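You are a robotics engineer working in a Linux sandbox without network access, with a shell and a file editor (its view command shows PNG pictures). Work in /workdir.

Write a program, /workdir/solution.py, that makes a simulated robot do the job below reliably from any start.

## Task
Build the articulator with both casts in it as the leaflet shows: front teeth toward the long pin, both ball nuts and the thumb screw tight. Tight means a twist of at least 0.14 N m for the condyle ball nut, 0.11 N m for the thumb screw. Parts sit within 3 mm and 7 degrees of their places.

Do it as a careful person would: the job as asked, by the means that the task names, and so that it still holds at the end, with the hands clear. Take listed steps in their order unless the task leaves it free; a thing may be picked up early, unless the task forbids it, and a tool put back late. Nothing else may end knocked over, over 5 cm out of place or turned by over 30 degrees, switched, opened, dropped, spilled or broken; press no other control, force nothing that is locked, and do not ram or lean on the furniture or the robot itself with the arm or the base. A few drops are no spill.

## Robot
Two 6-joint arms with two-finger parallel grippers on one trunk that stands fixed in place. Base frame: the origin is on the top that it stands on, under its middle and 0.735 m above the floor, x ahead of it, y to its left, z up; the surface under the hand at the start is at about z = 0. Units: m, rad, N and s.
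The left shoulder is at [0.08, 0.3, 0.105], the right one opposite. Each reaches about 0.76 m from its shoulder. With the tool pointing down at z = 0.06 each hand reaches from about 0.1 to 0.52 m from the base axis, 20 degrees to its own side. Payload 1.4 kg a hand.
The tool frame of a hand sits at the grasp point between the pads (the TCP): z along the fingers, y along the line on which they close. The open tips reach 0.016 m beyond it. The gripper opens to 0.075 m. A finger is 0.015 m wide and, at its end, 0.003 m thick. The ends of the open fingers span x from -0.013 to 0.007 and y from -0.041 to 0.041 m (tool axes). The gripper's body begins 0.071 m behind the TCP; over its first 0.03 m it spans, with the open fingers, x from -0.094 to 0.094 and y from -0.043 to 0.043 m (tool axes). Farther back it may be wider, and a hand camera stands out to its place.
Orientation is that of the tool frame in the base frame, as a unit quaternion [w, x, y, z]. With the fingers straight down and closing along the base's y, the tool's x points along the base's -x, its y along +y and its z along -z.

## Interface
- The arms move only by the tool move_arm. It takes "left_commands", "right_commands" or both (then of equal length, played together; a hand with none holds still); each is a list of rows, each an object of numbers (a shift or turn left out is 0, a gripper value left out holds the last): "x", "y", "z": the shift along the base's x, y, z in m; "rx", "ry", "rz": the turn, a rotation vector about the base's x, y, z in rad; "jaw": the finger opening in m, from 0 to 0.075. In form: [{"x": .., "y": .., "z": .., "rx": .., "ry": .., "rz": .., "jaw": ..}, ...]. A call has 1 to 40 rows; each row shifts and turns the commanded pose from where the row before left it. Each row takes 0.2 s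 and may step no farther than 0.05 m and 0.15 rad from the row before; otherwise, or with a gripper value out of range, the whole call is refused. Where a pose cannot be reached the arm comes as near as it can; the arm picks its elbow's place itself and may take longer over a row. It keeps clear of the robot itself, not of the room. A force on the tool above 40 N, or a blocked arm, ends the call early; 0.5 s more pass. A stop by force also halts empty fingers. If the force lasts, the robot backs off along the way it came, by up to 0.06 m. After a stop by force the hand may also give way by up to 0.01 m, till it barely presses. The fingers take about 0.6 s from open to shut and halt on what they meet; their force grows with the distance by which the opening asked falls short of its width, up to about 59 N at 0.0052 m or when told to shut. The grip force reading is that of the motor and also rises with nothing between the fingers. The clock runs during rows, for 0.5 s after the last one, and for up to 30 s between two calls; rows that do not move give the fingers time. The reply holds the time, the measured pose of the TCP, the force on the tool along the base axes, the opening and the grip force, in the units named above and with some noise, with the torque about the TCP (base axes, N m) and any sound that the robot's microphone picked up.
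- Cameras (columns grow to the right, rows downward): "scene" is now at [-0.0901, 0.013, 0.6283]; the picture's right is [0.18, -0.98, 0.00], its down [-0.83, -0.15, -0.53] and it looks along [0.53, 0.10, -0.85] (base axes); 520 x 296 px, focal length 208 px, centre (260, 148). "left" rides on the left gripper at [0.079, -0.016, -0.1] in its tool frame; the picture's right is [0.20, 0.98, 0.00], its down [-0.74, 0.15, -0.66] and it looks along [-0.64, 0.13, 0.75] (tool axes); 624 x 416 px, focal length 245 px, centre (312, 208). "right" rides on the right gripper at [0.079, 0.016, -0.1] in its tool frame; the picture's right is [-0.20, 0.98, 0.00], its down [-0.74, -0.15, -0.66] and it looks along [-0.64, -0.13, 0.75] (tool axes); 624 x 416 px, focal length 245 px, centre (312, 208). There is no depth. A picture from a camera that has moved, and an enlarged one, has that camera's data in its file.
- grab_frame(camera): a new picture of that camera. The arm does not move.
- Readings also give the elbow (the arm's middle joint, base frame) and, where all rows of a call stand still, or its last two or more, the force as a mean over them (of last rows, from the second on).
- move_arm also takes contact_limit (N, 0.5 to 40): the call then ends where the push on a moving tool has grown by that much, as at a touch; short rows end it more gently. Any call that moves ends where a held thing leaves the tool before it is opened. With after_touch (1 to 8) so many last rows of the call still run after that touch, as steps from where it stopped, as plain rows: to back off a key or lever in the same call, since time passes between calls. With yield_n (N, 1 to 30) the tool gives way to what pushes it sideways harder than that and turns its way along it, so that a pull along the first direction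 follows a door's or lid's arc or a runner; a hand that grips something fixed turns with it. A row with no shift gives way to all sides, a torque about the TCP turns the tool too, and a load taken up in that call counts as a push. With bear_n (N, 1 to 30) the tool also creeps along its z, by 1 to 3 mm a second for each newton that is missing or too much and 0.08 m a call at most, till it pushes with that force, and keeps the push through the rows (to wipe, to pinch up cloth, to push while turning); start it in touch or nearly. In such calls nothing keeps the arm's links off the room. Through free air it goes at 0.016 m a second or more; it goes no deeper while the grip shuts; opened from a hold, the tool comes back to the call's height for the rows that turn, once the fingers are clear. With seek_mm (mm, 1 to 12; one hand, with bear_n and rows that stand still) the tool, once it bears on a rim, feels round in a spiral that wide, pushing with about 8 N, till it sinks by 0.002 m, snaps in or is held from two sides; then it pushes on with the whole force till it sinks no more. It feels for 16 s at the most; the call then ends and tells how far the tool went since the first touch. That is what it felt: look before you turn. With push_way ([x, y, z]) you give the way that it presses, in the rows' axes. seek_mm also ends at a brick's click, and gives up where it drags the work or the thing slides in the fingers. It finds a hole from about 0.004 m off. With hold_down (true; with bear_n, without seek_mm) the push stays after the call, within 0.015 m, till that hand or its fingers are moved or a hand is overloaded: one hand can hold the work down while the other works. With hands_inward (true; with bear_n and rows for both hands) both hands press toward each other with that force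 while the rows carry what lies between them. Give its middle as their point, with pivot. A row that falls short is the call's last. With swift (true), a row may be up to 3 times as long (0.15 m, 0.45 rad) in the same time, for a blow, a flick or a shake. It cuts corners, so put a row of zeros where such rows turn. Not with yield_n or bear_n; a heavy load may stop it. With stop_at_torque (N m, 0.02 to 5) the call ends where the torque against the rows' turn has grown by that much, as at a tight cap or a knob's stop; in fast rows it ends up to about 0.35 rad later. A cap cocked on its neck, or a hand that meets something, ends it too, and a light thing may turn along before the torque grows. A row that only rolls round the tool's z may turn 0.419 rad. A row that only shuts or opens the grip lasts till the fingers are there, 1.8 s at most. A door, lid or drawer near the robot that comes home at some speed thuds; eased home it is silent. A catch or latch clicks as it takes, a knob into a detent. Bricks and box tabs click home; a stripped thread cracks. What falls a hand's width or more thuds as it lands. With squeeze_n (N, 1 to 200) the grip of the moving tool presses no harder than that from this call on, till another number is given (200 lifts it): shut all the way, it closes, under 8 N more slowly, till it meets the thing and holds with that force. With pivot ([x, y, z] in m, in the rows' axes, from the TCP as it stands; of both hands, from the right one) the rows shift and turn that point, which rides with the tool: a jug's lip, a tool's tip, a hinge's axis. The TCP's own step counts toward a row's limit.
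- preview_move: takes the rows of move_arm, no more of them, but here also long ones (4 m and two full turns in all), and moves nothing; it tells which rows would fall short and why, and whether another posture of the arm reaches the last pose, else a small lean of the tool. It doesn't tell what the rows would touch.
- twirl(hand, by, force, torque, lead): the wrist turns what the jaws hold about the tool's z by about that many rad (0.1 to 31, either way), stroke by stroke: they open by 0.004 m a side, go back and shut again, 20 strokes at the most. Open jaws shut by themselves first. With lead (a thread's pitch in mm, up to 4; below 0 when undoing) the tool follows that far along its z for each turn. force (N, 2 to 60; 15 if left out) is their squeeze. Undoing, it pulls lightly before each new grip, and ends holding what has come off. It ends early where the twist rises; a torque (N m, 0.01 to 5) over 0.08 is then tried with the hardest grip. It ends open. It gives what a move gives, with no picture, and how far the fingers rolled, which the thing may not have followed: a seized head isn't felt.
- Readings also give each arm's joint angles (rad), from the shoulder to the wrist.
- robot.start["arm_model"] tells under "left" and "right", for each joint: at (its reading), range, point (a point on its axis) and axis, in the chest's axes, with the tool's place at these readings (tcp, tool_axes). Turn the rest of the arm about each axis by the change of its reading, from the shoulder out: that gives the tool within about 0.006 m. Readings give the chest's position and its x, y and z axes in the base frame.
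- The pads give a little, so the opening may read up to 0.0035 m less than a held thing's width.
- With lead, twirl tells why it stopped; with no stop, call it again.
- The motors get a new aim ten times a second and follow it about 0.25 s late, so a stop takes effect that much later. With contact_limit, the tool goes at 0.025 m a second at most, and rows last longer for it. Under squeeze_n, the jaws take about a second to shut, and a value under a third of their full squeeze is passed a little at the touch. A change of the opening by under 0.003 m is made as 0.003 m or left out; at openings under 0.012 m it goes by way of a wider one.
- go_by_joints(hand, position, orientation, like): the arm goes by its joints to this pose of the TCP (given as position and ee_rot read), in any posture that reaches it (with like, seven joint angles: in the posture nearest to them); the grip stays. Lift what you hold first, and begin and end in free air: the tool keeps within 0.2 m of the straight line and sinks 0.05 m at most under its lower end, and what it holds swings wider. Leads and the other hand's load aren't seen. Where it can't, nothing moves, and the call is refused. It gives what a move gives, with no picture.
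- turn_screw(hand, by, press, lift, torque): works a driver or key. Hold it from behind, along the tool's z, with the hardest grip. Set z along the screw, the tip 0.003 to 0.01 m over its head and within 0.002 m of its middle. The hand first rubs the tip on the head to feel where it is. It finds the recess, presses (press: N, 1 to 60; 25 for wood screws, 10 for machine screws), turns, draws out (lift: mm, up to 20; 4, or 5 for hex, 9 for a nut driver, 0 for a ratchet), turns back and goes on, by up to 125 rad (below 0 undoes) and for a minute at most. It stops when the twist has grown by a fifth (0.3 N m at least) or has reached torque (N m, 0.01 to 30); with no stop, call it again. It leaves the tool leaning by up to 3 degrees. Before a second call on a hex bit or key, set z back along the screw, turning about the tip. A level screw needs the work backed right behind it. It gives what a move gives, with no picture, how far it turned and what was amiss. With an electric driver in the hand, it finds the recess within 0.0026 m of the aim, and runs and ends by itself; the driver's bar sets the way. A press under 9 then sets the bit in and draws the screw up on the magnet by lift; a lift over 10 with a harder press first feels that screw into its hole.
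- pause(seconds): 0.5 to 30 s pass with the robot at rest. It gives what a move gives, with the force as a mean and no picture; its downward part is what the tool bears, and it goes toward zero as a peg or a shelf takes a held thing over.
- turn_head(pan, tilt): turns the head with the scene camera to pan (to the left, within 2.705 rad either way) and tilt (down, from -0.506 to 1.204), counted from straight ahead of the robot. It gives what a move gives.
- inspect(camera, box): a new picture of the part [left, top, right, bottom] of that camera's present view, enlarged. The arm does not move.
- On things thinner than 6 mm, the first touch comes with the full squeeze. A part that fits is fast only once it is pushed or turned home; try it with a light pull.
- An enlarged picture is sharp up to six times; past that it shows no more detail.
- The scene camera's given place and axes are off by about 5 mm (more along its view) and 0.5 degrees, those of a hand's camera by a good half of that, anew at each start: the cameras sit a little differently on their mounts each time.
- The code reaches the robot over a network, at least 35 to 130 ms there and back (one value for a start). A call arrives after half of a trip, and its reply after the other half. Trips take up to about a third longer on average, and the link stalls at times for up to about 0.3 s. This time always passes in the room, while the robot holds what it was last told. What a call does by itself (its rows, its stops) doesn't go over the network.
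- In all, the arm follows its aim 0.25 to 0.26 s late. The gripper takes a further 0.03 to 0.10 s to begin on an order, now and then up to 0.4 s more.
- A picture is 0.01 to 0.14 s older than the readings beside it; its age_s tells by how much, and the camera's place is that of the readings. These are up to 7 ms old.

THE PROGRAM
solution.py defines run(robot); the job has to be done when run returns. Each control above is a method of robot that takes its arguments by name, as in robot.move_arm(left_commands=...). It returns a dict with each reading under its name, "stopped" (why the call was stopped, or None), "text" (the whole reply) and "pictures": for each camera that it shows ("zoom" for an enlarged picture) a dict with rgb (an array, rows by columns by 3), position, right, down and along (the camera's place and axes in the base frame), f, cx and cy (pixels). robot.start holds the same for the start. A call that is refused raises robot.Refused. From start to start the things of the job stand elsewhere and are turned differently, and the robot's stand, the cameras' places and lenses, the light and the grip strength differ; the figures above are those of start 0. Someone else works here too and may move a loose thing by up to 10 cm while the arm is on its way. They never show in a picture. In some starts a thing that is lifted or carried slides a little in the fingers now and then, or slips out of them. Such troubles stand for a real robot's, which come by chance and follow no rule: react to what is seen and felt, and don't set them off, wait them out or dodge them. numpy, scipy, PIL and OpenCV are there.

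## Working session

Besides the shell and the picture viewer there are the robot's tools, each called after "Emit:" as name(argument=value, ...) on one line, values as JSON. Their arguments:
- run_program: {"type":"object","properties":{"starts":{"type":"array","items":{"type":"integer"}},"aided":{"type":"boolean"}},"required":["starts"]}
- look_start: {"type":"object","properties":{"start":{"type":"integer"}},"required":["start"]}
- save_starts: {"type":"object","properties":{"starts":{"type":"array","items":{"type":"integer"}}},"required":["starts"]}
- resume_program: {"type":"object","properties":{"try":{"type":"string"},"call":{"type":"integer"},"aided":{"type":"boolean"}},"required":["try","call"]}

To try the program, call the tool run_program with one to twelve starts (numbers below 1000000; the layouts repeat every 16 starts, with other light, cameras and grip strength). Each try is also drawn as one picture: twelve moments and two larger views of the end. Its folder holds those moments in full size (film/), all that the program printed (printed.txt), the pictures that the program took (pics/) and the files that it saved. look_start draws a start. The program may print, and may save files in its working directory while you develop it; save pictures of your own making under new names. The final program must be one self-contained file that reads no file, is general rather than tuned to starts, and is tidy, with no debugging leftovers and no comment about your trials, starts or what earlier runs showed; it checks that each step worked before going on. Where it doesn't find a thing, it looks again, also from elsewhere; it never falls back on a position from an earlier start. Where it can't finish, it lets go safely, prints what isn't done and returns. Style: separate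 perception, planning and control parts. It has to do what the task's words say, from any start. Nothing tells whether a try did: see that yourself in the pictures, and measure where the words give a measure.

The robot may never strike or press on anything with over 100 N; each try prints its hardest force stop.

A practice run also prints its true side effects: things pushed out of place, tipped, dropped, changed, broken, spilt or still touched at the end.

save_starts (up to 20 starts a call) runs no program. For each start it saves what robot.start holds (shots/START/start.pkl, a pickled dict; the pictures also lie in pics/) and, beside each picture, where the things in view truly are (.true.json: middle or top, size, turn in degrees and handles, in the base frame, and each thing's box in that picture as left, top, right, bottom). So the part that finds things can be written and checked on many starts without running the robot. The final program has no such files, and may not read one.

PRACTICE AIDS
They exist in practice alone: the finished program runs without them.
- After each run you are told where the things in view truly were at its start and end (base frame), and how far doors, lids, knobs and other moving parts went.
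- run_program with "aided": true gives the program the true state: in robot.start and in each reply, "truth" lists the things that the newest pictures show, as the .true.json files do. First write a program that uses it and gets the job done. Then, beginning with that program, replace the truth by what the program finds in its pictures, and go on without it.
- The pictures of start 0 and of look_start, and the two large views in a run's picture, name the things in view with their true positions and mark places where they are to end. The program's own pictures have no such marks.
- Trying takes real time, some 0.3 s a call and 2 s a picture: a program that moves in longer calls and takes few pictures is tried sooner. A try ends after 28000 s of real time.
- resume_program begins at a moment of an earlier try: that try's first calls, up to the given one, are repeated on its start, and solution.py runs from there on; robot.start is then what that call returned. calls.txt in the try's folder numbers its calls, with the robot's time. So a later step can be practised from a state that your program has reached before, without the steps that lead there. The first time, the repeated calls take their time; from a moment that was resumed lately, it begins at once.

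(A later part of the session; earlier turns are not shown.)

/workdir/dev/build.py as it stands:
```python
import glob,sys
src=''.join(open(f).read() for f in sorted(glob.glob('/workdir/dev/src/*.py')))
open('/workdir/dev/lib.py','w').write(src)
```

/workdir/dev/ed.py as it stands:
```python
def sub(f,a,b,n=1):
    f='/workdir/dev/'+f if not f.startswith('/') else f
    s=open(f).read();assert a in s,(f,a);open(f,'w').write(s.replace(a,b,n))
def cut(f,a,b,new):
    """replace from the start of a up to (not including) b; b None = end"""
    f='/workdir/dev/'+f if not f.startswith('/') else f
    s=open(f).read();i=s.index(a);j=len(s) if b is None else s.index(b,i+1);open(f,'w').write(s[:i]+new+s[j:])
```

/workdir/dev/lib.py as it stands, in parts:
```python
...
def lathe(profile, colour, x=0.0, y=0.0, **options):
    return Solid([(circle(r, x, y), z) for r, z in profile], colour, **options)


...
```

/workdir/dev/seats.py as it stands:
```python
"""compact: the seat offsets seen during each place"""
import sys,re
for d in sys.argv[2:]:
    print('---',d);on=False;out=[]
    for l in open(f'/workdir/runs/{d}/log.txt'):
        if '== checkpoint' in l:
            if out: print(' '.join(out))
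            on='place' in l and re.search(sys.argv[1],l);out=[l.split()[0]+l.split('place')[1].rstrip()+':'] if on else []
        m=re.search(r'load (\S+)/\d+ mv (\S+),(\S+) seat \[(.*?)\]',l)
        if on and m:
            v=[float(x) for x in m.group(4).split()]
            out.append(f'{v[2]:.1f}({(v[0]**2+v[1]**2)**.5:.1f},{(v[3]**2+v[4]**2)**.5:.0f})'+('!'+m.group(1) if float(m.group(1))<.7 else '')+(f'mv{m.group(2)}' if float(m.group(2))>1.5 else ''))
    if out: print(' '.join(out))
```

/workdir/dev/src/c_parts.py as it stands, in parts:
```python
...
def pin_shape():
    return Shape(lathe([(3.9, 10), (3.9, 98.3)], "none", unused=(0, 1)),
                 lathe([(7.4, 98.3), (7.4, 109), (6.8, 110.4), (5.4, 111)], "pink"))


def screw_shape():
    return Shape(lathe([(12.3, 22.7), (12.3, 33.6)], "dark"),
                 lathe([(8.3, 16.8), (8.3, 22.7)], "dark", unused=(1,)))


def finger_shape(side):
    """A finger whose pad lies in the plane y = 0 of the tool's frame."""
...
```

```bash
cut('src/j_job.py','    def look_at(',None,'''    def look_at(self, hand, point):
        self.park(self.scene.other(hand))
        self.arms[hand].travel(self.planner.lookout(hand, point), None if hand.load else WIDEST)
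        return self.scene.look(hand)

    def stations(self):
        return apply(self.scene.board.T, [[-0.02, y, 0] for y in (-0.12, -0.28, 0.05, 0.2, 0.33)])

    def nearest_hand(self, point):
        return min(self.scene.hands, key=lambda h: norm(h.chain.foot - point) + bool(h.load))

    def survey(self):
        """Finds the board by the scene camera, and the kit by that and by the hands' cameras."""
        scene = self.scene
        for hand, arm in self.arms.items():
            scene.calibrate(hand, self.robot.start["pictures"][hand.side])
            way = [hand.read, self.planner.raised(hand, hand.read, 0.19, 20 * MM),
                   hand.chain.forward(self.PARK[hand.side])]
            arm.follow(self.planner.by_joints(hand.chain, way)[::-2][::-1])
        for pan, tilt in ((0.2, 1.0), (0.45, 0.85), (-0.05, 1.15)):
            self.robot.turn_head(pan=pan, tilt=tilt)
            view = scene.overview(grid(np.eye(4), *scene.WORK_AREA, 0.2))
            if scene.find_board(view):
                break
        else:
            raise Unfinished("the articulator's base was not found")
        scene.find_kit(view)
        left, right = scene.hands
        for hand, point in zip((right, right, left, left, left), self.stations()):
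            fit = self.look_at(hand, point)
            if fit.trusted:
                scene.find_kit(fit.views[0])

    def find(self, part):
        """Looks for a missing part: round where it was last seen, and then all over the board."""
        scene, points = self.scene, self.stations()
        if part.cov is not None:
            last = part.position * [1, 1, 0]
            ring = [last + 0.07 * rot_z(a)[0] for a in np.arange(3) * math.tau / 3]
            points = [last] + ring + sorted(points, key=lambda p: norm(p - last))
        for point in list(points) + list(self.stations() - [0.08, 0, 0]):
            if part.pose_known:
                return
            aside = self.chance.uniform(-0.015, 0.015, 3)
            fit = self.look_at(self.nearest_hand(point), point + aside)
            if part.kind not in (PIN, SCREW):
                scene.find_stray(fit.views[0], part, point)
            if fit.trusted:
                scene.find_kit(fit.views[0])
        if not part.pose_known:
            raise Unfinished(f"the {part.name} was not found")

    def pick(self, part, failed):
        self.find(part)
        grasp = self.planner.grasp(part, failed)
        self.park(self.scene.other(grasp.hand))
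        try:
            Picking(self.scene, self.arms[grasp.hand], part, grasp).run()
        finally:
            if part.pose_known:
                failed.append(grasp)

    def place(self, part):
        Fitting(self.scene, self.arms[part.parent]).run()

    def tighten(self, part):
        hand, *stroke = self.planner.sweep(part)
        self.park(self.scene.other(hand))
        Screwing(self.scene, self.arms[hand], part, *stroke).run()

    def recover(self):
        """Frees both hands after a mishap: what they hold goes back, and they rise clear."""
        for hand, arm in self.arms.items():
            with contextlib.suppress(Mishap):
                if not hand.load and arm.reply[hand.side + "_grip_force"] > 3:
                    arm.grip(min(WIDEST, hand.width + RELEASE))
                arm.withdraw()
                if hand.load and self.scene.base.pose_known:
                    PuttingBack(self.scene, arm).run()

    def mount(self, part):
        """Fits one part, and tightens it if it has a thread; tries again after a mishap."""
        scene, failed = self.scene, []
        for _ in range(self.TRIES):
            try:
                self.find(scene.base)
                if not scene.is_seated(part):
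                    if part.parent not in self.arms:
                        self.pick(part, failed)
                    self.place(part)
                if part.kind.thread and not part.tight:
                    self.tighten(part)
                return
            except Mishap as mishap:
                print(f"Trying again: {mishap}.")
                self.recover()
        raise Unfinished(f"the {part.name} could not be fitted")

    def build(self):
        for part in self.scene.parts[self.done:]:
            self.mount(part)
            self.done += 1

    def stand_back(self):
        """Lets go of anything still held, and takes both hands away from the work."""
        for hand, arm in self.arms.items():
            with contextlib.suppress(Mishap):
                if hand.load:
                    PuttingBack(self.scene, arm).run()
                arm.withdraw()
                self.park(hand)

    def report(self):
        scene = self.scene
        for part in scene.parts:
            if not scene.is_seated(part):
                print(f"Not done: the {part.name} is not in its place.")
            elif part.kind.thread and not part.tight:
                print(f"Not done: the {part.name} is not tight.")


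def run(robot):
    job = Job(robot)
    try:
        job.survey()
        job.build()
    except (Unfinished, Mishap, robot.Refused) as reason:
        print(f"Stopped: {reason}.")
    job.stand_back()
    job.report()
''')
sub('src/j_job.py','''for hand in hands}
''','''for hand in hands}
        self.chance, self.done = np.random.default_rng(0), 0
''')
sub('src/j_job.py','''1.2, 0, 0)}
''','''1.2, 0, 0)}
    TRIES = 8
''')
sub('src/h_plan.py','def sweep(self, part, nearest):','def sweep(self, part):')
sub('src/h_plan.py','''        best = (0.0, None)
''','''        nearest = min(self.scene.hands, key=lambda h: norm(h.position - part.position))
        best = (0.0, None)
''')
# harness
sub('harness.py',''' turn {g.turn/DEG:.0f}''','')
sub('harness.py','''    Scene.take_in=safe
''','''    Scene.take_in=safe
    cf=Scene.confirms
    def confirms(S,fit,p):
        log('  confirm',p.name,'%.2f/%d'%fit.verdicts.get(p,(0,0)));return cf(S,fit,p)
    Scene.confirms=confirms
    cu=Scene.catch_up
    def catch(S,view,p,beat):
        a=p.local;cu(S,view,p,beat);log('  catch_up',p.name,f'{beat:.2f}',V(difference(a,p.local)*U))
    Scene.catch_up=catch
    se=Scene.search
    def search(S,view,p,places,att,cov):
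        t=time.process_time();r=se(S,view,p,places,att,cov)
        if view.camera is not S.head or not r: log('  search',p.name,len(places),len(att),r,V(p.position*1e3,0) if r else '',f'{time.process_time()-t:.0f}s')
        return r
    Scene.search=search
    def pr(*a): log('!!',*a);print(G.n,*a)
    lib.print=pr
''')
sub('harness.py',"for n in('pick','place','tighten'):","for n in('pick','place','tighten','recover'):")
sub('harness.py',"[:140])","[:200])")
open('harness.py','a').write('''def whole(robot,ck=None):
    J,_=begin(robot,ck)
    try:
        try:
            if not ck: J.survey();log('known',len(J.scene.things()))
            J.build()
        except (Unfinished,Mishap,robot.Refused) as e: lib.print('Stopped:',e)
        checkpoint('end');J.stand_back()
        bad=[p.name for p in J.scene.parts if not J.scene.is_seated(p) or (p.kind.thread and not p.tight)]
        lib.print('not done:',len(bad),bad[:2])
        for p in J.scene.parts: log('final',p.name,V(rel(p)))
    except Exception:
        log(traceback.format_exc()[-1500:]);print(traceback.format_exc()[-300:])
''')
sub('t_plan.py','g=P.grasp(p)','g=P.grasp(p,[])')
sub('t_plan.py','T=S.seat(p)@pose(rot_z(g.turn))@g.hold;','T0=p.local;g.hand.load=p;p.local=inverse(g.hold);turn=P.turn_at(g.hand,S.seat(p),p.kind.travel);p.local=T0;g.hand.load=None;T=S.seat(p)@pose(rot_z(turn))@g.hold;')
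EOF
python3 build.py; python3 -m pyflakes lib.py 2>/dev/null; python3 t_plan.py 7 10; cat > ../solution.py <<'EOF'
import sys; sys.path.insert(0,'/workdir/dev')
from harness import *
def run(robot): whole(robot)
EOF
```

```text
7 pilar:l30w20/4/22,11 pilar:l25w20/7/25,11 crbar:l35w24/-65/13,18 banut:l25w20/-11/23,3 banut:l20w20/-23/25,3 inble:r0w28/-45/11,3 loate:l0w46/-52/25,2 loast:l20w59/-57/10,7 waite:l20w60/-57/10,9 upast:l10w60/-54/25,8 upate:r25w54/-59/25,3 uparm:r25w28/-54/13,9 inpin:r35w15/-5/25,3 threw:r20w25/-12/5,5 6s
10 pilar:l15w20/-6/19,11 pilar:l15w20/-7/25,11 crbar:l5w24/-54/25,25 banut:l10w20/-6/18,3 banut:l5w20/-20/25,3 inble:l5w28/32/11,3 loate:l0w46/-43/25,2 loast:l20w59/-50/10,7 waite:l20w60/-51/10,9 upast:r40w60/37/2,6 upate:l20w54/42/17,3 uparm:l30w52/12/17,4 inpin:l40w15/6/25,4 threw:l20w25/11/5,6 8s
```

```bash
cd /workdir; ls runs/017_start19/ov | awk -F. '$1>855 && $1<880 || $1>915 && $1<940' | tr '\n' ' '; python3 - <<'EOF'
import cv2,numpy as np,glob
fs=sorted(glob.glob('/workdir/runs/017_start19/ov/*.jpg'))
def at(n): return cv2.imread(next(f for f in fs if int(f[-8:-4])>=n))
a,b=at(870),at(927)
cv2.imwrite('/workdir/pics/a.png',cv2.resize(np.vstack([a,b]),None,fx=.85,fy=.85,interpolation=cv2.INTER_AREA))
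EOF
```

```text
0858.jpg 0862.jpg 0866.jpg 0872.jpg 0877.jpg 0916.jpg 0920.jpg 0924.jpg 0930.jpg 0936.jpg 
```

View /workdir/pics/a.png

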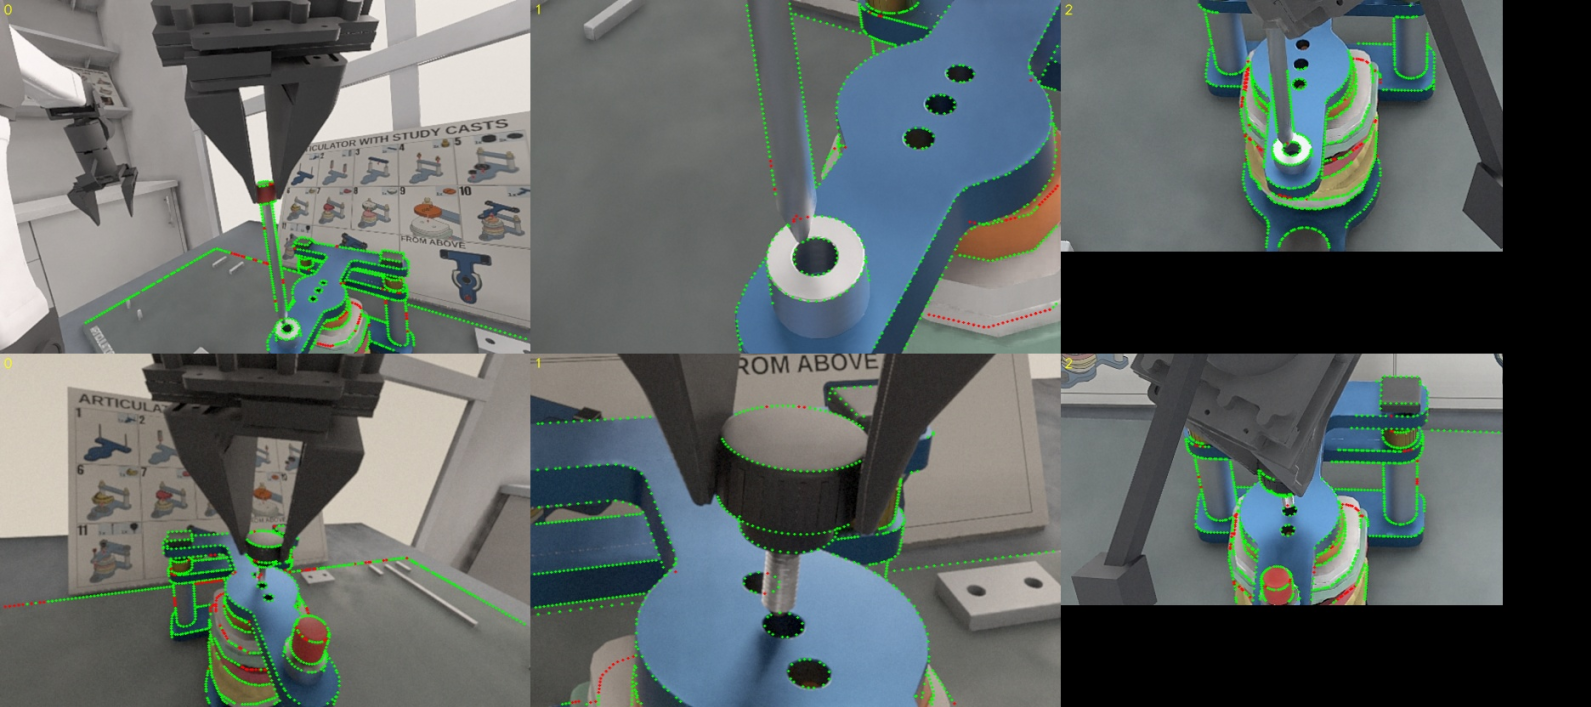

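```bash
cd /workdir/dev; python3 - <<'EOF'
from ed import *
sub('src/c_parts.py','lathe([(3.9, 10), (3.9, 98.3)], "none", unused=(0, 1))','lathe([(1.4, 0), (3.9, 8), (3.9, 98.3)], "none", unused=(0, 1, 2))')
sub('src/c_parts.py','''"dark", unused=(1,)))


def finger''','''"dark", unused=(1,)),
                 lathe([(2.9, 0.5), (2.9, 16.8)], "none", unused=(0, 1)))


def finger''')
EOF
python3 build.py
```

```text
(no output)
```

Emit:
run_program(starts=[33,34,36,37,39,42,43,47])

```text
start 33: the program ran to its end; ended at 2042 s after 1424 calls; force stops 0; side effects: none; picture: runs/019_start33/film.png
truly, at the start (base frame, m): pillar middle [0.312, 0.458, 0.038], turned -95.0 degrees; pillar middle [0.307, 0.403, 0.038], turned -95.0 degrees; cross bar middle [0.49, 0.368, 0.021], turned -95.0 degrees; incisal table middle [0.251, -0.159, 0.014], turned -95.0 degrees; lower mounting plate middle [0.301, 0.333, 0.015], turned -95.0 degrees; lower cast middle [0.382, 0.236, 0.025], turned -95.0 degrees; wax bite middle [0.471, 0.229, 0.014], turned -95.0 degrees; upper cast middle [0.286, 0.234, 0.029], turned -95.0 degrees; upper mounting plate middle [0.471, -0.072, 0.021], turned -95.0 degrees; upper arm middle [0.384, -0.225, 0.025], turned -95.0 degrees; incisal pin middle [0.242, -0.27, 0.064], turned -95.0 degrees; condyle ball nut middle [0.4, 0.435, 0.023], turned -95.0 degrees; condyle ball nut middle [0.396, 0.381, 0.023], turned -95.0 degrees; thumb screw middle [0.246, -0.219, 0.038], turned -95.0 degrees; articulator base middle [0.362, 0.087, 0.055], turned -95.0 degrees; articulator work board middle [0.366, 0.087, 0.019], turned -95.0 degrees
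truly, at the end (base frame, m): pillar middle [0.436, 0.138, 0.051], turned -151.0 degrees; pillar middle [0.433, 0.028, 0.051], turned -141.0 degrees; cross bar middle [0.434, 0.084, 0.086], turned 88.0 degrees; incisal table middle [0.295, 0.087, 0.028], turned 20.0 degrees; lower cast middle [0.352, 0.086, 0.047], turned -93.0 degrees; wax bite middle [0.353, 0.086, 0.066], turned -94.0 degrees; upper cast middle [0.352, 0.087, 0.084], turned -95.0 degrees; upper mounting plate middle [0.355, 0.087, 0.106], turned -96.0 degrees; upper arm middle [0.362, 0.086, 0.119], turned -92.0 degrees; incisal pin middle [0.295, 0.089, 0.089], turned -32.0 degrees; condyle ball nut middle [0.433, 0.028, 0.106], turned -167.0 degrees; condyle ball nut middle [0.436, 0.138, 0.106], turned -148.0 degrees; thumb screw middle [0.355, 0.087, 0.121], turned -88.0 degrees
572 Trying again: the right arm stopped short.
818 Trying again: the incisal table doesn't go on.
1424 not done: 3 ['upper cast', 'upper plate']

start 34: the program ran to its end; ended at 1063 s after 687 calls; force stops 1, the hardest at 43 N; side effects: art table is still touched; articulator board is still touched; picture: runs/019_start34/film.png
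truly, at the start (base frame, m): pillar middle [0.353, 0.418, 0.038], turned -100.0 degrees; pillar middle [0.343, 0.364, 0.038], turned -100.0 degrees; cross bar middle [0.521, 0.31, 0.021], turned -100.0 degrees; incisal table middle [0.231, -0.19, 0.014], turned -100.0 degrees; lower mounting plate middle [0.33, 0.295, 0.015], turned -100.0 degrees; lower cast middle [0.401, 0.19, 0.025], turned -100.0 degrees; wax bite middle [0.489, 0.174, 0.014], turned -100.0 degrees; upper cast middle [0.305, 0.198, 0.029], turned -100.0 degrees; upper mounting plate middle [0.459, -0.126, 0.021], turned -100.0 degrees; upper arm middle [0.357, -0.269, 0.025], turned -100.0 degrees; incisal pin middle [0.212, -0.3, 0.064], turned -100.0 degrees; condyle ball nut middle [0.439, 0.387, 0.023], turned -100.0 degrees; condyle ball nut middle [0.429, 0.332, 0.023], turned -100.0 degrees; thumb screw middle [0.22, -0.249, 0.038], turned -100.0 degrees; articulator base middle [0.366, 0.044, 0.055], turned -100.0 degrees; articulator work board middle [0.371, 0.043, 0.019], turned -100.0 degrees
truly, at the end (base frame, m): pillar middle [0.446, 0.085, 0.051], turned -140.0 degrees; pillar middle [0.426, -0.023, 0.051], turned -161.0 degrees; cross bar middle [0.435, 0.031, 0.086], turned 79.0 degrees; incisal table middle [0.229, -0.192, 0.03], turned -48.0 degrees; lower mounting plate middle [0.331, 0.295, 0.015], turned -100.0 degrees; lower cast middle [0.401, 0.19, 0.025], turned -100.0 degrees; wax bite middle [0.49, 0.174, 0.014], turned -100.0 degrees; upper cast middle [0.306, 0.198, 0.029], turned -100.0 degrees; upper mounting plate middle [0.46, -0.126, 0.021], turned -100.0 degrees; upper arm middle [0.357, -0.269, 0.025], turned -100.0 degrees; incisal pin middle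 [0.211, -0.299, 0.064], turned -100.0 degrees; condyle ball nut middle [0.425, -0.023, 0.106], turned -157.0 degrees; condyle ball nut middle [0.445, 0.085, 0.106], turned -127.0 degrees; thumb screw middle [0.22, -0.249, 0.038], turned -100.0 degrees; articulator work board middle [0.371, 0.043, 0.019], turned -100.0 degrees; articulator base middle [0.367, 0.044, 0.055], turned -101.0 degrees
119 Trying again: the pillar slipped out of the fingers.
630 Trying again: the right arm stopped short.
672 Trying again: the incisal table lies badly in the fingers.
674 Trying again: the incisal table lies badly in the fingers.
676 Trying again: the incisal table lies badly in the fingers.
678 Trying again: the incisal table lies badly in the fingers.
680 Trying again: the incisal table lies badly in the fingers.
682 Trying again: the incisal table lies badly in the fingers.
684 Trying again: the incisal table lies badly in the fingers.
686 Stopped: the incisal table could not be fitted
687 not done: 9 ['incisal table', 'lower plate']

start 36: the program ran to its end; ended at 2288 s after 1703 calls; force stops 0; side effects: none; picture: runs/019_start36/film.png
truly, at the start (base frame, m): pillar middle [0.159, 0.531, 0.038], turned -77.0 degrees; pillar middle [0.171, 0.477, 0.038], turned -77.0 degrees; cross bar middle [0.356, 0.498, 0.021], turned -77.0 degrees; incisal table middle [0.284, -0.076, 0.014], turned -77.0 degrees; lower mounting plate middle [0.186, 0.409, 0.015], turned -77.0 degrees; lower cast middle [0.291, 0.34, 0.025], turned -77.0 degrees; wax bite middle [0.379, 0.36, 0.014], turned -77.0 degrees; upper cast middle [0.201, 0.31, 0.029], turned -77.0 degrees; upper mounting plate middle [0.469, 0.072, 0.021], turned -77.0 degrees;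 upper arm middle [0.43, -0.1, 0.025], turned -77.0 degrees; incisal pin middle [0.309, -0.184, 0.064], turned -77.0 degrees; condyle ball nut middle [0.25, 0.536, 0.023], turned -77.0 degrees; condyle ball nut middle [0.262, 0.482, 0.023], turned -77.0 degrees; thumb screw middle [0.297, -0.135, 0.038], turned -77.0 degrees; articulator base middle [0.317, 0.192, 0.055], turned -77.0 degrees; articulator work board middle [0.321, 0.193, 0.019], turned -77.0 degrees
truly, at the end (base frame, m): pillar middle [0.373, 0.263, 0.051], turned -155.0 degrees; pillar middle [0.398, 0.156, 0.051], turned -159.0 degrees; cross bar middle [0.385, 0.21, 0.086], turned 103.0 degrees; incisal table middle [0.25, 0.177, 0.028], turned -65.0 degrees; lower cast middle [0.305, 0.19, 0.047], turned -76.0 degrees; wax bite middle [0.306, 0.191, 0.066], turned -77.0 degrees; upper cast middle [0.305, 0.191, 0.084], turned -79.0 degrees; upper mounting plate middle [0.307, 0.192, 0.106], turned -81.0 degrees; upper arm middle [0.315, 0.194, 0.119], turned -78.0 degrees; incisal pin middle [0.25, 0.178, 0.089], turned -48.0 degrees; condyle ball nut middle [0.373, 0.263, 0.106], turned -160.0 degrees; condyle ball nut middle [0.397, 0.156, 0.106], turned -146.0 degrees; thumb screw middle [0.307, 0.192, 0.121], turned -77.0 degrees
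204 Trying again: the cross bar is not where it was.
928 Trying again: the upper cast doesn't go on.
1066 Trying again: the upper cast doesn't go on.
1199 Trying again: the upper cast doesn't go on.
1279 Trying again: the upper cast doesn't sit right.
1703 not done: 2 ['upper cast', 'upper plate']

start 37: the program ran to its end; ended at 2500 s after 1809 calls; force stops 0; side effects: none; picture: runs/019_start37/film.png
truly, at the start (base frame, m): pillar middle [0.245, 0.488, 0.038], turned -89.0 degrees; pillar middle [0.246, 0.433, 0.038], turned -89.0 degrees; cross bar middle [0.431, 0.416, 0.021], turned -89.0 degrees; incisal table middle [0.246, -0.132, 0.014], turned -89.0 degrees; lower mounting plate middle [0.247, 0.363, 0.015], turned -89.0 degrees; lower cast middle [0.337, 0.275, 0.025], turned -89.0 degrees; wax bite middle [0.427, 0.277, 0.014], turned -89.0 degrees; upper cast middle [0.242, 0.263, 0.029], turned -89.0 degrees; upper mounting plate middle [0.457, -0.023, 0.021], turned -89.0 degrees; upper arm middle [0.384, -0.185, 0.025], turned -89.0 degrees; incisal pin middle [0.248, -0.243, 0.064], turned -89.0 degrees; condyle ball nut middle [0.335, 0.475, 0.023], turned -89.0 degrees; condyle ball nut middle [0.336, 0.42, 0.023], turned -89.0 degrees; thumb screw middle [0.247, -0.192, 0.038], turned -89.0 degrees; articulator work board middle [0.336, 0.125, 0.019], turned -89.0 degrees; articulator base middle [0.332, 0.125, 0.055], turned -89.0 degrees
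truly, at the end (base frame, m): pillar middle [0.401, 0.183, 0.051], turned -144.0 degrees; pillar middle [0.404, 0.073, 0.051], turned -150.0 degrees; cross bar middle [0.403, 0.128, 0.086], turned 92.0 degrees; incisal table middle [0.263, 0.124, 0.028], turned -70.0 degrees; lower cast middle [0.32, 0.126, 0.047], turned -87.0 degrees; wax bite middle [0.321, 0.127, 0.066], turned -89.0 degrees; upper cast middle [0.32, 0.127, 0.084], turned -91.0 degrees; upper mounting plate middle [0.322, 0.127, 0.106], turned -92.0 degrees; upper arm middle [0.33, 0.127, 0.119], turned -89.0 degrees; incisal pin middle [0.263, 0.126, 0.089], turned -44.0 degrees; condyle ball nut middle [0.4, 0.183, 0.106], turned -161.0 degrees; condyle ball nut middle [0.404, 0.073, 0.106], turned -149.0 degrees; thumb screw middle [0.322, 0.127, 0.121], turned -103.0 degrees
869 Trying again: the upper cast doesn't go on.
1007 Trying again: the upper cast doesn't go on.
1145 Trying again: the upper cast doesn't go on.
1364 Trying again: the upper plate doesn't go on.
1809 not done: 1 ['upper cast']

start 39: the program ran to its end; ended at 1739 s after 1155 calls; force stops 0; side effects: none; picture: runs/019_start39/film.png
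truly, at the start (base frame, m): pillar middle [0.348, 0.393, 0.038], turned -100.0 degrees; pillar middle [0.338, 0.339, 0.038], turned -100.0 degrees; cross bar middle [0.517, 0.288, 0.021], turned -100.0 degrees; incisal table middle [0.231, -0.216, 0.014], turned -100.0 degrees; lower mounting plate middle [0.326, 0.27, 0.015], turned -100.0 degrees; lower cast middle [0.397, 0.166, 0.025], turned -100.0 degrees; wax bite middle [0.486, 0.151, 0.014], turned -100.0 degrees; upper cast middle [0.302, 0.173, 0.029], turned -100.0 degrees; upper mounting plate middle [0.459, -0.149, 0.021], turned -100.0 degrees; upper arm middle [0.357, -0.294, 0.025], turned -100.0 degrees; incisal pin middle [0.213, -0.325, 0.064], turned -100.0 degrees; condyle ball nut middle [0.434, 0.363, 0.023], turned -100.0 degrees; condyle ball nut middle [0.424, 0.309, 0.023], turned -100.0 degrees; thumb screw middle [0.221, -0.275, 0.038], turned -100.0 degrees; articulator base middle [0.364, 0.02, 0.055], turned -100.0 degrees; articulator work board middle [0.368, 0.019, 0.019], turned -100.0 degrees
truly, at the end (base frame, m): pillar middle [0.424, -0.047, 0.051], turned -157.0 degrees; pillar middle [0.443, 0.062, 0.051], turned -133.0 degrees; cross bar middle [0.433, 0.008, 0.086], turned 80.0 degrees; incisal table middle [0.295, 0.031, 0.028], turned -66.0 degrees; lower cast middle [0.352, 0.021, 0.047], turned -100.0 degrees; wax bite middle [0.352, 0.021, 0.066], turned -100.0 degrees; upper cast middle [0.351, 0.022, 0.084], turned -101.0 degrees; upper mounting plate middle [0.354, 0.022, 0.106], turned -101.0 degrees; upper arm middle [0.362, 0.021, 0.119], turned -100.0 degrees; incisal pin middle [0.296, 0.033, 0.089], turned -11.0 degrees; condyle ball nut middle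 [0.442, 0.062, 0.106], turned -152.0 degrees; condyle ball nut middle [0.423, -0.046, 0.106], turned -149.0 degrees; thumb screw middle [0.354, 0.022, 0.121], turned -65.0 degrees
1155 not done: 0 []

start 42: the program ran to its end; ended at 1778 s after 1185 calls; force stops 0; side effects: none; picture: runs/019_start42/film.png
truly, at the start (base frame, m): pillar middle [0.154, 0.513, 0.038], turned -78.0 degrees; pillar middle [0.165, 0.459, 0.038], turned -78.0 degrees; cross bar middle [0.35, 0.477, 0.021], turned -78.0 degrees; incisal table middle [0.27, -0.096, 0.014], turned -78.0 degrees; lower cast middle [0.284, 0.32, 0.025], turned -78.0 degrees; wax bite middle [0.372, 0.339, 0.014], turned -78.0 degrees; upper cast middle [0.193, 0.291, 0.029], turned -78.0 degrees; upper mounting plate middle [0.457, 0.05, 0.021], turned -78.0 degrees; upper arm middle [0.416, -0.122, 0.025], turned -78.0 degrees; incisal pin middle [0.293, -0.205, 0.064], turned -78.0 degrees; thumb screw middle [0.282, -0.155, 0.038], turned -78.0 degrees; articulator base middle [0.307, 0.172, 0.055], turned -78.0 degrees; leaflet middle [0.562, 0.236, 0.133], turned -78.0 degrees; articulator work board middle [0.311, 0.173, 0.019], turned -78.0 degrees
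truly, at the end (base frame, m): pillar middle [0.387, 0.132, 0.051], turned 174.0 degrees; pillar middle [0.365, 0.24, 0.051], turned -172.0 degrees; cross bar middle [0.375, 0.187, 0.086], turned 101.0 degrees; incisal table middle [0.239, 0.16, 0.028], turned -82.0 degrees; lower cast middle [0.295, 0.171, 0.047], turned -81.0 degrees; wax bite middle [0.295, 0.172, 0.066], turned -82.0 degrees; upper cast middle [0.295, 0.171, 0.084], turned -82.0 degrees; upper mounting plate middle [0.297, 0.172, 0.106], turned -83.0 degrees; upper arm middle [0.305, 0.174, 0.119], turned -80.0 degrees; incisal pin middle [0.239, 0.161, 0.089], turned -64.0 degrees; condyle ball nut middle [0.365, 0.241, 0.106], turned -164.0 degrees; condyle ball nut middle [0.386, 0.133, 0.106], turned -164.0 degrees; thumb screw middle [0.297, 0.172, 0.121], turned -97.0 degrees
1185 not done: 0 []

start 43: the program ran to its end; ended at 1034 s after 710 calls; force stops 0; side effects: art table is still touched; picture: runs/019_start43/film.png
truly, at the start (base frame, m): pillar middle [0.209, 0.507, 0.038], turned -83.0 degrees; pillar middle [0.216, 0.452, 0.038], turned -83.0 degrees; cross bar middle [0.402, 0.454, 0.021], turned -83.0 degrees; incisal table middle [0.273, -0.11, 0.014], turned -83.0 degrees; lower mounting plate middle [0.224, 0.383, 0.015], turned -83.0 degrees; lower cast middle [0.322, 0.304, 0.025], turned -83.0 degrees; wax bite middle [0.412, 0.315, 0.014], turned -83.0 degrees; upper cast middle [0.229, 0.283, 0.029], turned -83.0 degrees; upper mounting plate middle [0.472, 0.02, 0.021], turned -83.0 degrees; upper arm middle [0.417, -0.148, 0.025], turned -83.0 degrees; incisal pin middle [0.287, -0.22, 0.064], turned -83.0 degrees; condyle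 ball nut middle [0.3, 0.503, 0.023], turned -83.0 degrees; condyle ball nut middle [0.307, 0.448, 0.023], turned -83.0 degrees; thumb screw middle [0.28, -0.169, 0.038], turned -83.0 degrees
truly, at the end (base frame, m): pillar middle [0.396, 0.218, 0.051], turned -150.0 degrees; pillar middle [0.409, 0.108, 0.051], turned -138.0 degrees; cross bar middle [0.402, 0.163, 0.086], turned 97.0 degrees; incisal table middle [0.201, 0.588, 0.149], turned 46.0 degrees; lower mounting plate middle [0.224, 0.383, 0.015], turned -83.0 degrees; lower cast middle [0.322, 0.304, 0.025], turned -83.0 degrees; wax bite middle [0.412, 0.315, 0.014], turned -83.0 degrees; upper cast middle [0.229, 0.283, 0.029], turned -83.0 degrees; upper mounting plate middle [0.472, 0.02, 0.021], turned -83.0 degrees; upper arm middle [0.417, -0.148, 0.025], turned -83.0 degrees; incisal pin middle [0.286, -0.219, 0.064], turned -83.0 degrees; condyle ball nut middle [0.395, 0.218, 0.106], turned -158.0 degrees; condyle ball nut middle [0.408, 0.109, 0.106], turned -150.0 degrees; thumb screw middle [0.28, -0.169, 0.038], turned -83.0 degrees
680 Trying again: the incisal table doesn't go on.
694 Trying again: the left arm has no free way.
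696 Trying again: the left arm has no free way.
698 Trying again: the left arm has no free way.
700 Trying again: the left arm has no free way.
702 Trying again: the left arm has no free way.
704 Trying again: the left arm has no free way.
706 Trying again: the left arm has no free way.
708 Stopped: the incisal table could not be fitted
710 not done: 9 ['incisal table', 'lower plate']

start 47: the program ran to its end; ended at 1640 s after 1103 calls; force stops 0; side effects: none; picture: runs/019_start47/film.png
truly, at the start (base frame, m): pillar middle [0.348, 0.42, 0.038], turned -102.0 degrees; pillar middle [0.336, 0.367, 0.038], turned -102.0 degrees; cross bar middle [0.513, 0.308, 0.021], turned -102.0 degrees; incisal table middle [0.207, -0.184, 0.014], turned -102.0 degrees; lower mounting plate middle [0.321, 0.298, 0.015], turned -102.0 degrees; lower cast middle [0.388, 0.192, 0.025], turned -102.0 degrees; wax bite middle [0.477, 0.173, 0.014], turned -102.0 degrees; upper cast middle [0.293, 0.202, 0.029], turned -102.0 degrees; upper mounting plate middle [0.437, -0.126, 0.021], turned -102.0 degrees; upper arm middle [0.33, -0.266, 0.025], turned -102.0 degrees; incisal pin middle [0.185, -0.292, 0.064], turned -102.0 degrees; condyle ball nut middle [0.432, 0.387, 0.023], turned -102.0 degrees; condyle ball nut middle [0.421, 0.333, 0.023], turned -102.0 degrees; thumb screw middle [0.194, -0.242, 0.038], turned -102.0 degrees; articulator base middle [0.349, 0.047, 0.055], turned -102.0 degrees; articulator work board middle [0.354, 0.046, 0.019], turned -102.0 degrees
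truly, at the end (base frame, m): pillar middle [0.431, 0.084, 0.051], turned -159.0 degrees; pillar middle [0.406, -0.023, 0.051], turned -160.0 degrees; cross bar middle [0.418, 0.031, 0.086], turned 77.0 degrees; incisal table middle [0.283, 0.063, 0.028], turned -49.0 degrees; lower cast middle [0.338, 0.049, 0.047], turned -104.0 degrees; wax bite middle [0.339, 0.05, 0.066], turned -105.0 degrees; upper cast middle [0.339, 0.05, 0.084], turned -106.0 degrees; upper mounting plate middle [0.341, 0.05, 0.106], turned -108.0 degrees; upper arm middle [0.348, 0.048, 0.119], turned -104.0 degrees; incisal pin middle [0.283, 0.064, 0.089], turned -74.0 degrees; condyle ball nut middle [0.406, -0.023, 0.106], turned -122.0 degrees; condyle ball nut middle [0.431, 0.084, 0.106], turned -160.0 degrees; thumb screw middle [0.341, 0.05, 0.121], turned -59.0 degrees
183 Trying again: the ball nut is not where it was.
1103 not done: 0 []
```

```bash
cd /workdir; python3 dev/seats.py "table" 019_start{33,34,36,37,39,42,43,47} | cut -c1-700;  python3 dev/seats.py "upper (cast|plate)" 019_start{33,36,37,39,42,47} | cut -c1-420
```

```text
--- 019_start33
567 incisal table: 19.9(0.8,36)
658 incisal table: 27.6(5.9,7)mv3.6 9.5(0.8,3) 6.5(3.0,9)mv3.0 10.4(1.3,1) 11.3(0.7,1) 11.4(1.3,1) 11.2(1.9,1) 11.0(1.8,1) 10.8(1.4,2) 11.2(1.1,3) 11.7(1.1,3) 9.8(1.4,6)mv2.1 11.6(3.6,1) 11.1(0.9,1) 10.7(1.6,1) 10.9(2.2,1) 10.7(2.7,1) 10.2(3.3,2) 10.2(3.2,2) 10.4(3.2,1) 10.5(3.1,2) 10.6(3.0,1) 10.3(2.9,2) 10.6(2.5,2) 10.7(1.9,1) 7.9(1.0,1)mv1.9 6.6(0.1,1) 6.4(0.1,1) 6.1(0.1,1) 5.9(0.2,0)
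863 incisal table: 21.3(1.8,1) 9.7(1.3,0) 9.3(1.1,0) 10.7(0.7,0) 3.0(0.6,0) 0.5(0.4,0)
--- 019_start34
625 incisal table: 23.3(0.8,29)
672 incisal table:
674 incisal table:
676 incisal table:
678 incisal table:
680 incisal table:
682 incisal table:
684 incisal table:
--- 019_start36
654 incisal table: 19.3(0.8,1) 10.4(1.7,1) 10.0(0.7,0) 0.9(0.6,0) -0.1(0.7,0)
--- 019_start37
572 incisal table: 19.8(3.0,3) 8.4(0.8,3) 12.4(0.4,1) 11.4(0.9,0) 3.7(0.5,0) 1.3(0.2,0)
--- 019_start39
595 incisal table: 18.0(2.2,1) 10.4(0.5,0) 3.1(0.6,0) 0.6(0.9,1)
--- 019_start42
568 incisal table: 20.7(2.3,1) 9.3(0.4,0) 2.1(0.4,1) -0.6(0.3,0)
--- 019_start43
584 incisal table: 20.0(3.4,0) 10.2(1.4,0) 10.0(5.1,37)mv6.1 11.7(2.4,1) 9.5(0.3,0) 8.5(0.6,0) 8.6(0.4,0) 8.0(1.1,1) 7.4(1.7,0) 10.0(0.4,1) 8.6(0.9,0) 9.4(0.7,0) 8.9(0.6,1) 8.4(0.5,0) 9.5(0.4,0) 7.6(1.2,0) 7.1(1.6,1) 10.4(0.7,0) 6.3(2.4,0) 5.2(3.1,1)
694 incisal table:
696 incisal table:
698 incisal table:
700 incisal table:
702 incisal table:
704 incisal table:
706 incisal table:
--- 019_start47
574 incisal table: 21.2(3.5,1) 8.7(1.4,0) 10.4(0.6,0) 2.1(0.2,0) 0.4(0.4,1)
--- 019_start33
1028 upper cast: 18.0(2.5,1) 5.9(0.6,0) 0.6(0.9,0)
1064 upper plate: 24.7(1.9,0) 10.0(2.1,0) 7.5(0.9,0) 9.8(0.4,0) 1.0(0.1,0) 0.1(0.6,0)
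--- 019_start36
829 upper cast: 16.5(5.2,4) 7.1(1.6,2) 7.7(0.3,1) 7.2(0.8,1) 4.4(1.0,1) 7.6(0.6,0) 7.4(1.7,1) 7.0(0.4,0) 3.9(2.9,1) 3.9(3.2,1) 6.5(0.1,1) 3.4(3.0,1) 3.5(3.3,1) 7.6(1.9,0) 5.7(0.4,0) 3.3(3.0,1) 3.6(2.9,1) 6.9(0.5,0) 3.4(2.9,1) 3.3(3.3,1)
968 upper cast: 16.6(1.9,1)!0.69 6.8(1.0,1)!0.69 7.3(0.7,0) 4.0(0.9,1) 6.7(2.6,0)!0.68 7.0(1.5,0)!0.69 7.8(1.0,0)!0.69 7.6(0.9,0)!0.69 4.0(2.9,1)!0.69 3.9(3.3,1) 7.6(1.7,0) 7.0(0.4,0) 4.1(0.2,2) 3.8(0.4,1) 6.8(1.2,0)!0.69 7.0(0.5,0)!0.69 3.7(3.0,1)!0.69 3.5(3.2,1)!0.68 7.7(0.7,1)!0.68 3.3(2.5,1)!0.68 3.4(2.8,1)!0.69
1113 upper cast: 15.7(0.9,1)!0.65 6.8(1.7,0)!0.68 7.9(0.8,0)!0.68 3.5(0.4,1)!0.68 6.7(1.6,0)!0.67 7.4(0.7,0)!0.65 3.4(2.6,1)!0.68 3.7(2.7,1)!0.68 7.3(0.4,0)!0.66 4.0(1.7,0)!0.69 3.7(1.6,1)!0.67 6.3(1.7,0)!0.67 6.9(0.5,0)!0.67 4.2(1.9,1)!0.68 3.2(1.9,1)!0.68 6.3(2.0,0)!0.67 6.6(0.8,0)!0.68 3.8(0.4,1)!0.69 3.9(0.4,0)!0.69
1251 upper cast: 18.0(5.6,1) 6.9(2.1,0) 7.5(0.9,0) 1.3(0.7,0) -0.0(0.4,0)
1296 upper cast: 7.1(2.8,1) 5.1(1.4,3)mv3.9 8.0(0.4,0) 8.4(0.8,1) 9.2(0.2,0) 1.0(0.2,0) 1.0(0.5,1)
1355 upper plate: 20.7(3.4,0) 10.7(0.2,0) 0.6(1.3,0)
--- 019_start37
773 upper cast: 15.4(6.9,2) 7.0(0.4,1) 7.6(0.7,1) 7.6(0.7,0) 5.5(1.8,1) 7.2(0.4,0) 5.5(1.6,1) 5.5(2.5,1) 8.3(0.7,0) 8.2(1.9,0) 6.9(0.7,0) 5.4(1.7,1) 5.4(2.1,1) 8.0(0.2,0) 5.1(2.0,1) 4.9(2.3,1) 5.2(1.4,3)mv1.8 6.3(0.8,1) 4.7(1.0,1) 4.5(1.0,1)
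908 upper cast: 13.9(0.2,1)mv2.6 6.9(0.4,0) 4.8(0.7,1) 6.4(2.1,0) 6.3(0.6,0)!0.69 4.6(3.1,1) 4.3(3.1,1) 7.0(2.3,0)!0.69 7.0(1.2,0)!0.68 6.3(0.2,0)!0.69 4.7(0.8,1)!0.69 4.2(2.3,1) 7.9(1.1,0)!0.68 7.9(1.1,1)!0.67 7.6(0.4,0)!0.68 4.1(1.9,1) 3.6(1.9,1) 7.0(2.5,0) 6.2(1.3,0)!0.69 6.9(0.8,0)!0.69 3.9(0.8,1)!0.69 3.9(0.7,1)!0.69
1056 upper cast: 15.6(1.4,1)!0.66 6.7(0.6,0)!0.66 3.8(1.1,1)!0.67 7.7(2.4,0)!0.67 8.3(0.4,0)!0.67 3.3(1.8,2)!0.67 3.6(1.9,1)!0.66 7.6(0.6,0)!0.65 3.4(2.5,1)!0.66 3.2(3.0,1)!0.67 6.1(2.0,0)!0.68 6.5(0.4,0)!0.68 3.9(2.7,0)!0.67 3.6(2.1,1)!0.66 7.2(1.7,0)!0.67 7.8(0.7,0)!0.68 3.5(0.6,1)!0.67 3.3(0.7,1)!0.67
1192 upper cast: 11.2(8.2,2)mv2.9 8.0(1.2,0) 5.8(1.0,0) 7.2(1.0,0) 7.6(1.0,0) 2.0(1.0,0) 1.7(0.2,0)
1252 upper plate: 24.4(1.4,0) 9.8(1.2,0) 10.2(0.4,0) 4.8(1.8,1) 4.8(1.7,1) 4.8(2.1,1) 6.9(1.0,0) 9.3(1.1,0) 6.9(0.4,0) 4.8(2.8,1) 7.5(0.5,0) 4.7(1.3,1) 4.8(2.1,1) 6.0(0.7,0) 4.7(0.7,1) 4.6(1.9,1) 7.5(1.0,0) 8.4(0.7,0) 4.7(0.3,1) 4.8(2.5,1) 7.3(0.7,0) 4.7(1.0,1) 4.7(1.5,1)
1402 upper plate: 24.0(2.3,0) 12.6(1.1,0) 9.9(0.8,0) 2.1(0.8,0) 2.2(0.5,0)
--- 019_start39
773 upper cast: 17.5(0.8,1) 7.0(0.9,0) 0.8(0.5,0) 0.2(0.7,0)
814 upper plate: 23.5(3.2,0) 9.9(1.2,0) 10.8(0.9,0) 8.4(0.9,0) 10.6(0.6,0) 2.0(0.1,0) 0.1(0.5,0)
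--- 019_start42
748 upper cast: 14.3(3.2,1)!0.66 6.3(2.2,0)!0.63 7.7(1.1,0)!0.65 6.8(3.4,0)mv2.3 8.3(0.5,0) 4.6(4.1,1) 6.2(1.1,0) 7.9(0.8,0) 2.0(0.3,0) 0.2(0.8,0)
828 upper plate: 20.5(1.6,0) 8.6(1.1,0) 9.3(1.9,0) 9.9(1.0,0) 10.3(0.6,0) 1.6(0.8,0) -0.1(0.8,0)
--- 019_start47
731 upper cast: 16.0(2.9,1) 6.4(0.8,1) 0.0(0.6,0)
769 upper plate: 16.8(1.1,1) 9.0(0.9,0) 10.0(1.5,0) 9.4(0.8,0) 1.6(0.5,0) 1.0(0.1,0)
```

```bash
cd /workdir; echo 33; awk '$1>=566 && $1<=575' runs/019_start33/log.txt | cut -c1-260; echo 34;  awk '$1>=106 && $1<=135 || $1>=612 && $1<=634' runs/019_start34/log.txt | cut -c1-260
```

```text
33
566 876s   catch_up base 0.84 [.0 .0 .0 .0 .0 .0]
567 876s   look r 2 0.82 [-.2 .0 -.2] load 0.95/146 mv 0.5,1.0 {'pillar': (0.24, 33), 'cross bar': (0.18, 65), 'ball nut': (0.27, 29)} base [.9 1.2 1.2]
567 876s == checkpoint place incisal table
568 881s    m r=16 [-.3 -2.9 .3 .1 -.1 -.4] F [-2 -3 -1] T -0.01 w 27.0 34  
569 881s   catch_up incisal table 0.85 [-3.4 .2 .5 2.1 -39.9 -.2]
571 881s   look r 3 0.91 [-2.1 .0 -.8] load 0.92/136 mv 1.1,2.3 seat [-.7 -.3 19.9 33.7 -13.1 .0]  base [.9 1.8 .9]
572 884s    m r=23 [41.0 75.6 31.4 28.9 -11.3 .3] F [3 5 1] T -0.03 w 27.0 34  right OUT: row 4 (row 4: joint 4 at its end (1 is at the shoulder); short by 0.002 m and 0.052 rad)
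572 884s !! Trying again: the right arm stopped short.
572 884s == checkpoint recover 
573 885s    m l=2 [.1 -.4 -.1 .0 -.0 .0] F [0 -1 -2] T 0.01 w 31.2 0  
574 886s    m r=2 [-.4 -.7 -7.1 -1.0 .4 -.0] F [-4 -7 -3] T -0.03 w 27.0 34  
575 890s    m r=17 [-.6 .7 -2.6 .1 -.2 -.2] F [0 1 0] T -0.06 w 27.0 34  
34
107 132s   look l 3 0.97 [.2 .3 .3]  
107 132s   confirm pillar 0.99/342
107 132s == after place pillar [.1 .6 .7 .2 .1 .0]
107 132s == checkpoint pick pillar
107 132s   grasp left tilt 20 heading 17 width 20
108 139s    m l=24 [1.0 -.9 4.5 -.0 -.4 -.1] F [1 0 0] T 0.03 w 34.2 0  
110 139s   look l 2 0.93 [.4 -1.1 -.4]  
110 139s   confirm pillar 0.94/293
111 141s    m l=3 [1.0 -.7 3.1 -.1 -.5 .1] F [-0 -1 1] T 0.0 w 34.2 0  
112 144s    m l=13 [-.3 -.4 .8 -.1 -.3 .1] F [-2 -1 -1] T 0.0 w 34.2 0  
114 144s   look l 2 0.94 [.4 .6 -.2]  
114 144s   confirm pillar 0.96/302
115 148s    m l=10 [.4 .6 .6 -.0 -.1 .1] F [1 0 0] T 0.06 w 34.2 0  
117 148s   look l 2 0.95 [.2 -.3 -.0]  
117 148s   confirm pillar 0.95/303
118 150s    m squeeze=40.0 l=2 [.3 .1 .2 -.0 -.0 .0] F [1 1 1] T 0.0 w 18.0 36  
119 152s    m l=5 [-1.5 -1.1 -1.7 .0 .3 .1] F [-1 0 -2] T -0.05 w 3.7 0 stopped in row 5 (left hand): the held thing left the tool; the commanded pose is now the measured one stopped in row 5 (left hand): the held thing left the tool; the commanded pose is now
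119 152s !! Trying again: the pillar slipped out of the fingers.
119 152s == checkpoint recover 
120 153s    m l=2 [-.2 .4 -.3 -.0 .1 .1] F [-0 0 0] T 0.0 w 0.0 32  
121 154s    m r=2 [-.1 -.2 .0 .0 .0 -.0] F [-0 0 0] T -0.04 w 75.0 0  
121 154s == checkpoint pick pillar
122 156s    m l=9 [-1.0 -.5 -1.3 -.1 .2 -.1] F [-1 0 -1] T 0.04 w 75.0 0  
123 156s   look l 1 0.93 [-.4 .8 .1]  
124 156s   search pillar 34 1 True [354 424 10] 0s
124 156s   grasp left tilt 20 heading 21 width 20
125 160s    m l=9 [1.2 .3 2.6 .4 -.4 -.1] F [-1 0 0] T 0.07 w 34.9 0  
127 160s   look l 2 0.93 [.2 -.7 .9]  
127 160s   confirm pillar 0.93/294
128 162s    m l=3 [1.5 -.8 .6 -.3 -.0 -.1] F [0 -0 0] T 0.0 w 34.9 0  
129 165s    m l=13 [.4 .1 -.0 -.2 -.0 .2] F [0 -0 0] T 0.02 w 34.9 0  
131 165s   look l 2 0.93 [.2 .2 -.3]  
131 165s   confirm pillar 0.93/301
132 169s    m l=11 [-.8 -1.1 -.2 -.1 -.0 .1] F [1 1 0] T -0.02 w 34.9 0  
133 171s    m l=10 [-.8 -.2 -.9 .1 .3 -.0] F [1 0 0] T 0.0 w 34.9 0  
134 174s    m l=10 [-.3 .3 -.5 -.0 .1 .2] F [-1 0 -0] T 0.02 w 34.9 0  
612 963s   catch_up base 0.77 [.0 .0 .0 .0 .0 .0]
613 963s   look r 2 0.83 [4.8 .2 1.2]  {'pillar': (0.22, 36), 'cross bar': (0.37, 75)}
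613 963s   confirm incisal table 0.98/197
614 965s    m r=3 [.8 .5 1.2 .1 -.2 .3] F [0 2 1] T -0.04 w 42.0 0  
615 968s    m r=11 [-.5 .3 -.8 -.0 -.4 .4] F [-0 -0 0] T 0.02 w 42.0 0  
616 968s   catch_up base 0.65 [.0 .0 .0 .0 .0 .0]
617 968s   look r 2 0.82 [.5 -.0 -.1]  {'base': (0.57, 147), 'pillar': (0.46, 30), 'wax bite': (0.51, 44), 'upper plate': (0.16, 37)}
617 968s   confirm incisal table 0.98/204
618 972s    m r=10 [-1.0 .3 -.6 .2 -.0 .4] F [-0 0 0] T 0.02 w 42.0 0  
619 975s    m r=10 [-.2 -.5 -.0 -.1 .1 .0] F [0 0 0] T -0.02 w 42.0 0  
620 975s   catch_up base 0.65 [.0 .0 .0 .0 .0 .0]
621 975s   look r 2 0.84 [-.3 .7 -.3]  {'base': (0.57, 152), 'pillar': (0.43, 27), 'wax bite': (0.39, 43)}
621 975s   confirm incisal table 0.97/208
622 978s    m squeeze=40.0 r=2 [.2 -.6 -.0 -.1 .1 -.1] F [-1 -0 0] T -0.04 w 27.0 38  
623 980s    m r=5 [-.8 -.8 -3.1 -.1 .3 .2] F [1 0 -1] T 0.0 w 27.0 38  
624 980s   catch_up base 0.74 [.0 .0 .0 .0 .0 .0]
625 980s   look r 2 0.83 [.3 .3 .1] load 0.96/146 mv 0.2,0.1 {'pillar': (0.56, 37), 'cross bar': (0.26, 37)} base [-.3 -1.1 -.4]
625 980s == checkpoint place incisal table
626 984s    m r=14 [1.4 -1.0 .6 .4 -.0 -.6] F [-1 -3 -1] T -0.06 w 27.0 38  
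627 984s   catch_up incisal table 0.86 [-.5 .4 -2.3 2.0 -28.4 -.2]
629 984s   look r 3 0.91 [.4 2.1 -1.4] load 0.97/115 mv 0.7,3.0 seat [.8 -.0 23.3 27.2 10.5 .0] 
630 987s    m r=18 [16.6 31.3 18.6 22.2 3.4 .3] F [-2 -5 -2] T 0.01 w 27.0 38  right OUT: row 4 (row 4: joint 4 at its end (1 is at the shoulder); short by 0.002 m and 0.07 rad)
630 987s !! Trying again: the right arm stopped short.
630 987s == checkpoint recover 
631 988s    m l=2 [.0 -.7 .3 -.2 .1 .0] F [-1 -1 -1] T -0.02 w 30.7 0  
632 989s    m r=2 [-3.6 -5.9 -4.2 -2.4 .6 -.0] F [2 4 0] T 0.01 w 27.0 38  
633 994s    m r=17 [-4.4 -5.9 1.6 -1.7 1.2 -.2] F [0 -0 0] T -0.02 w 27.0 38  
```

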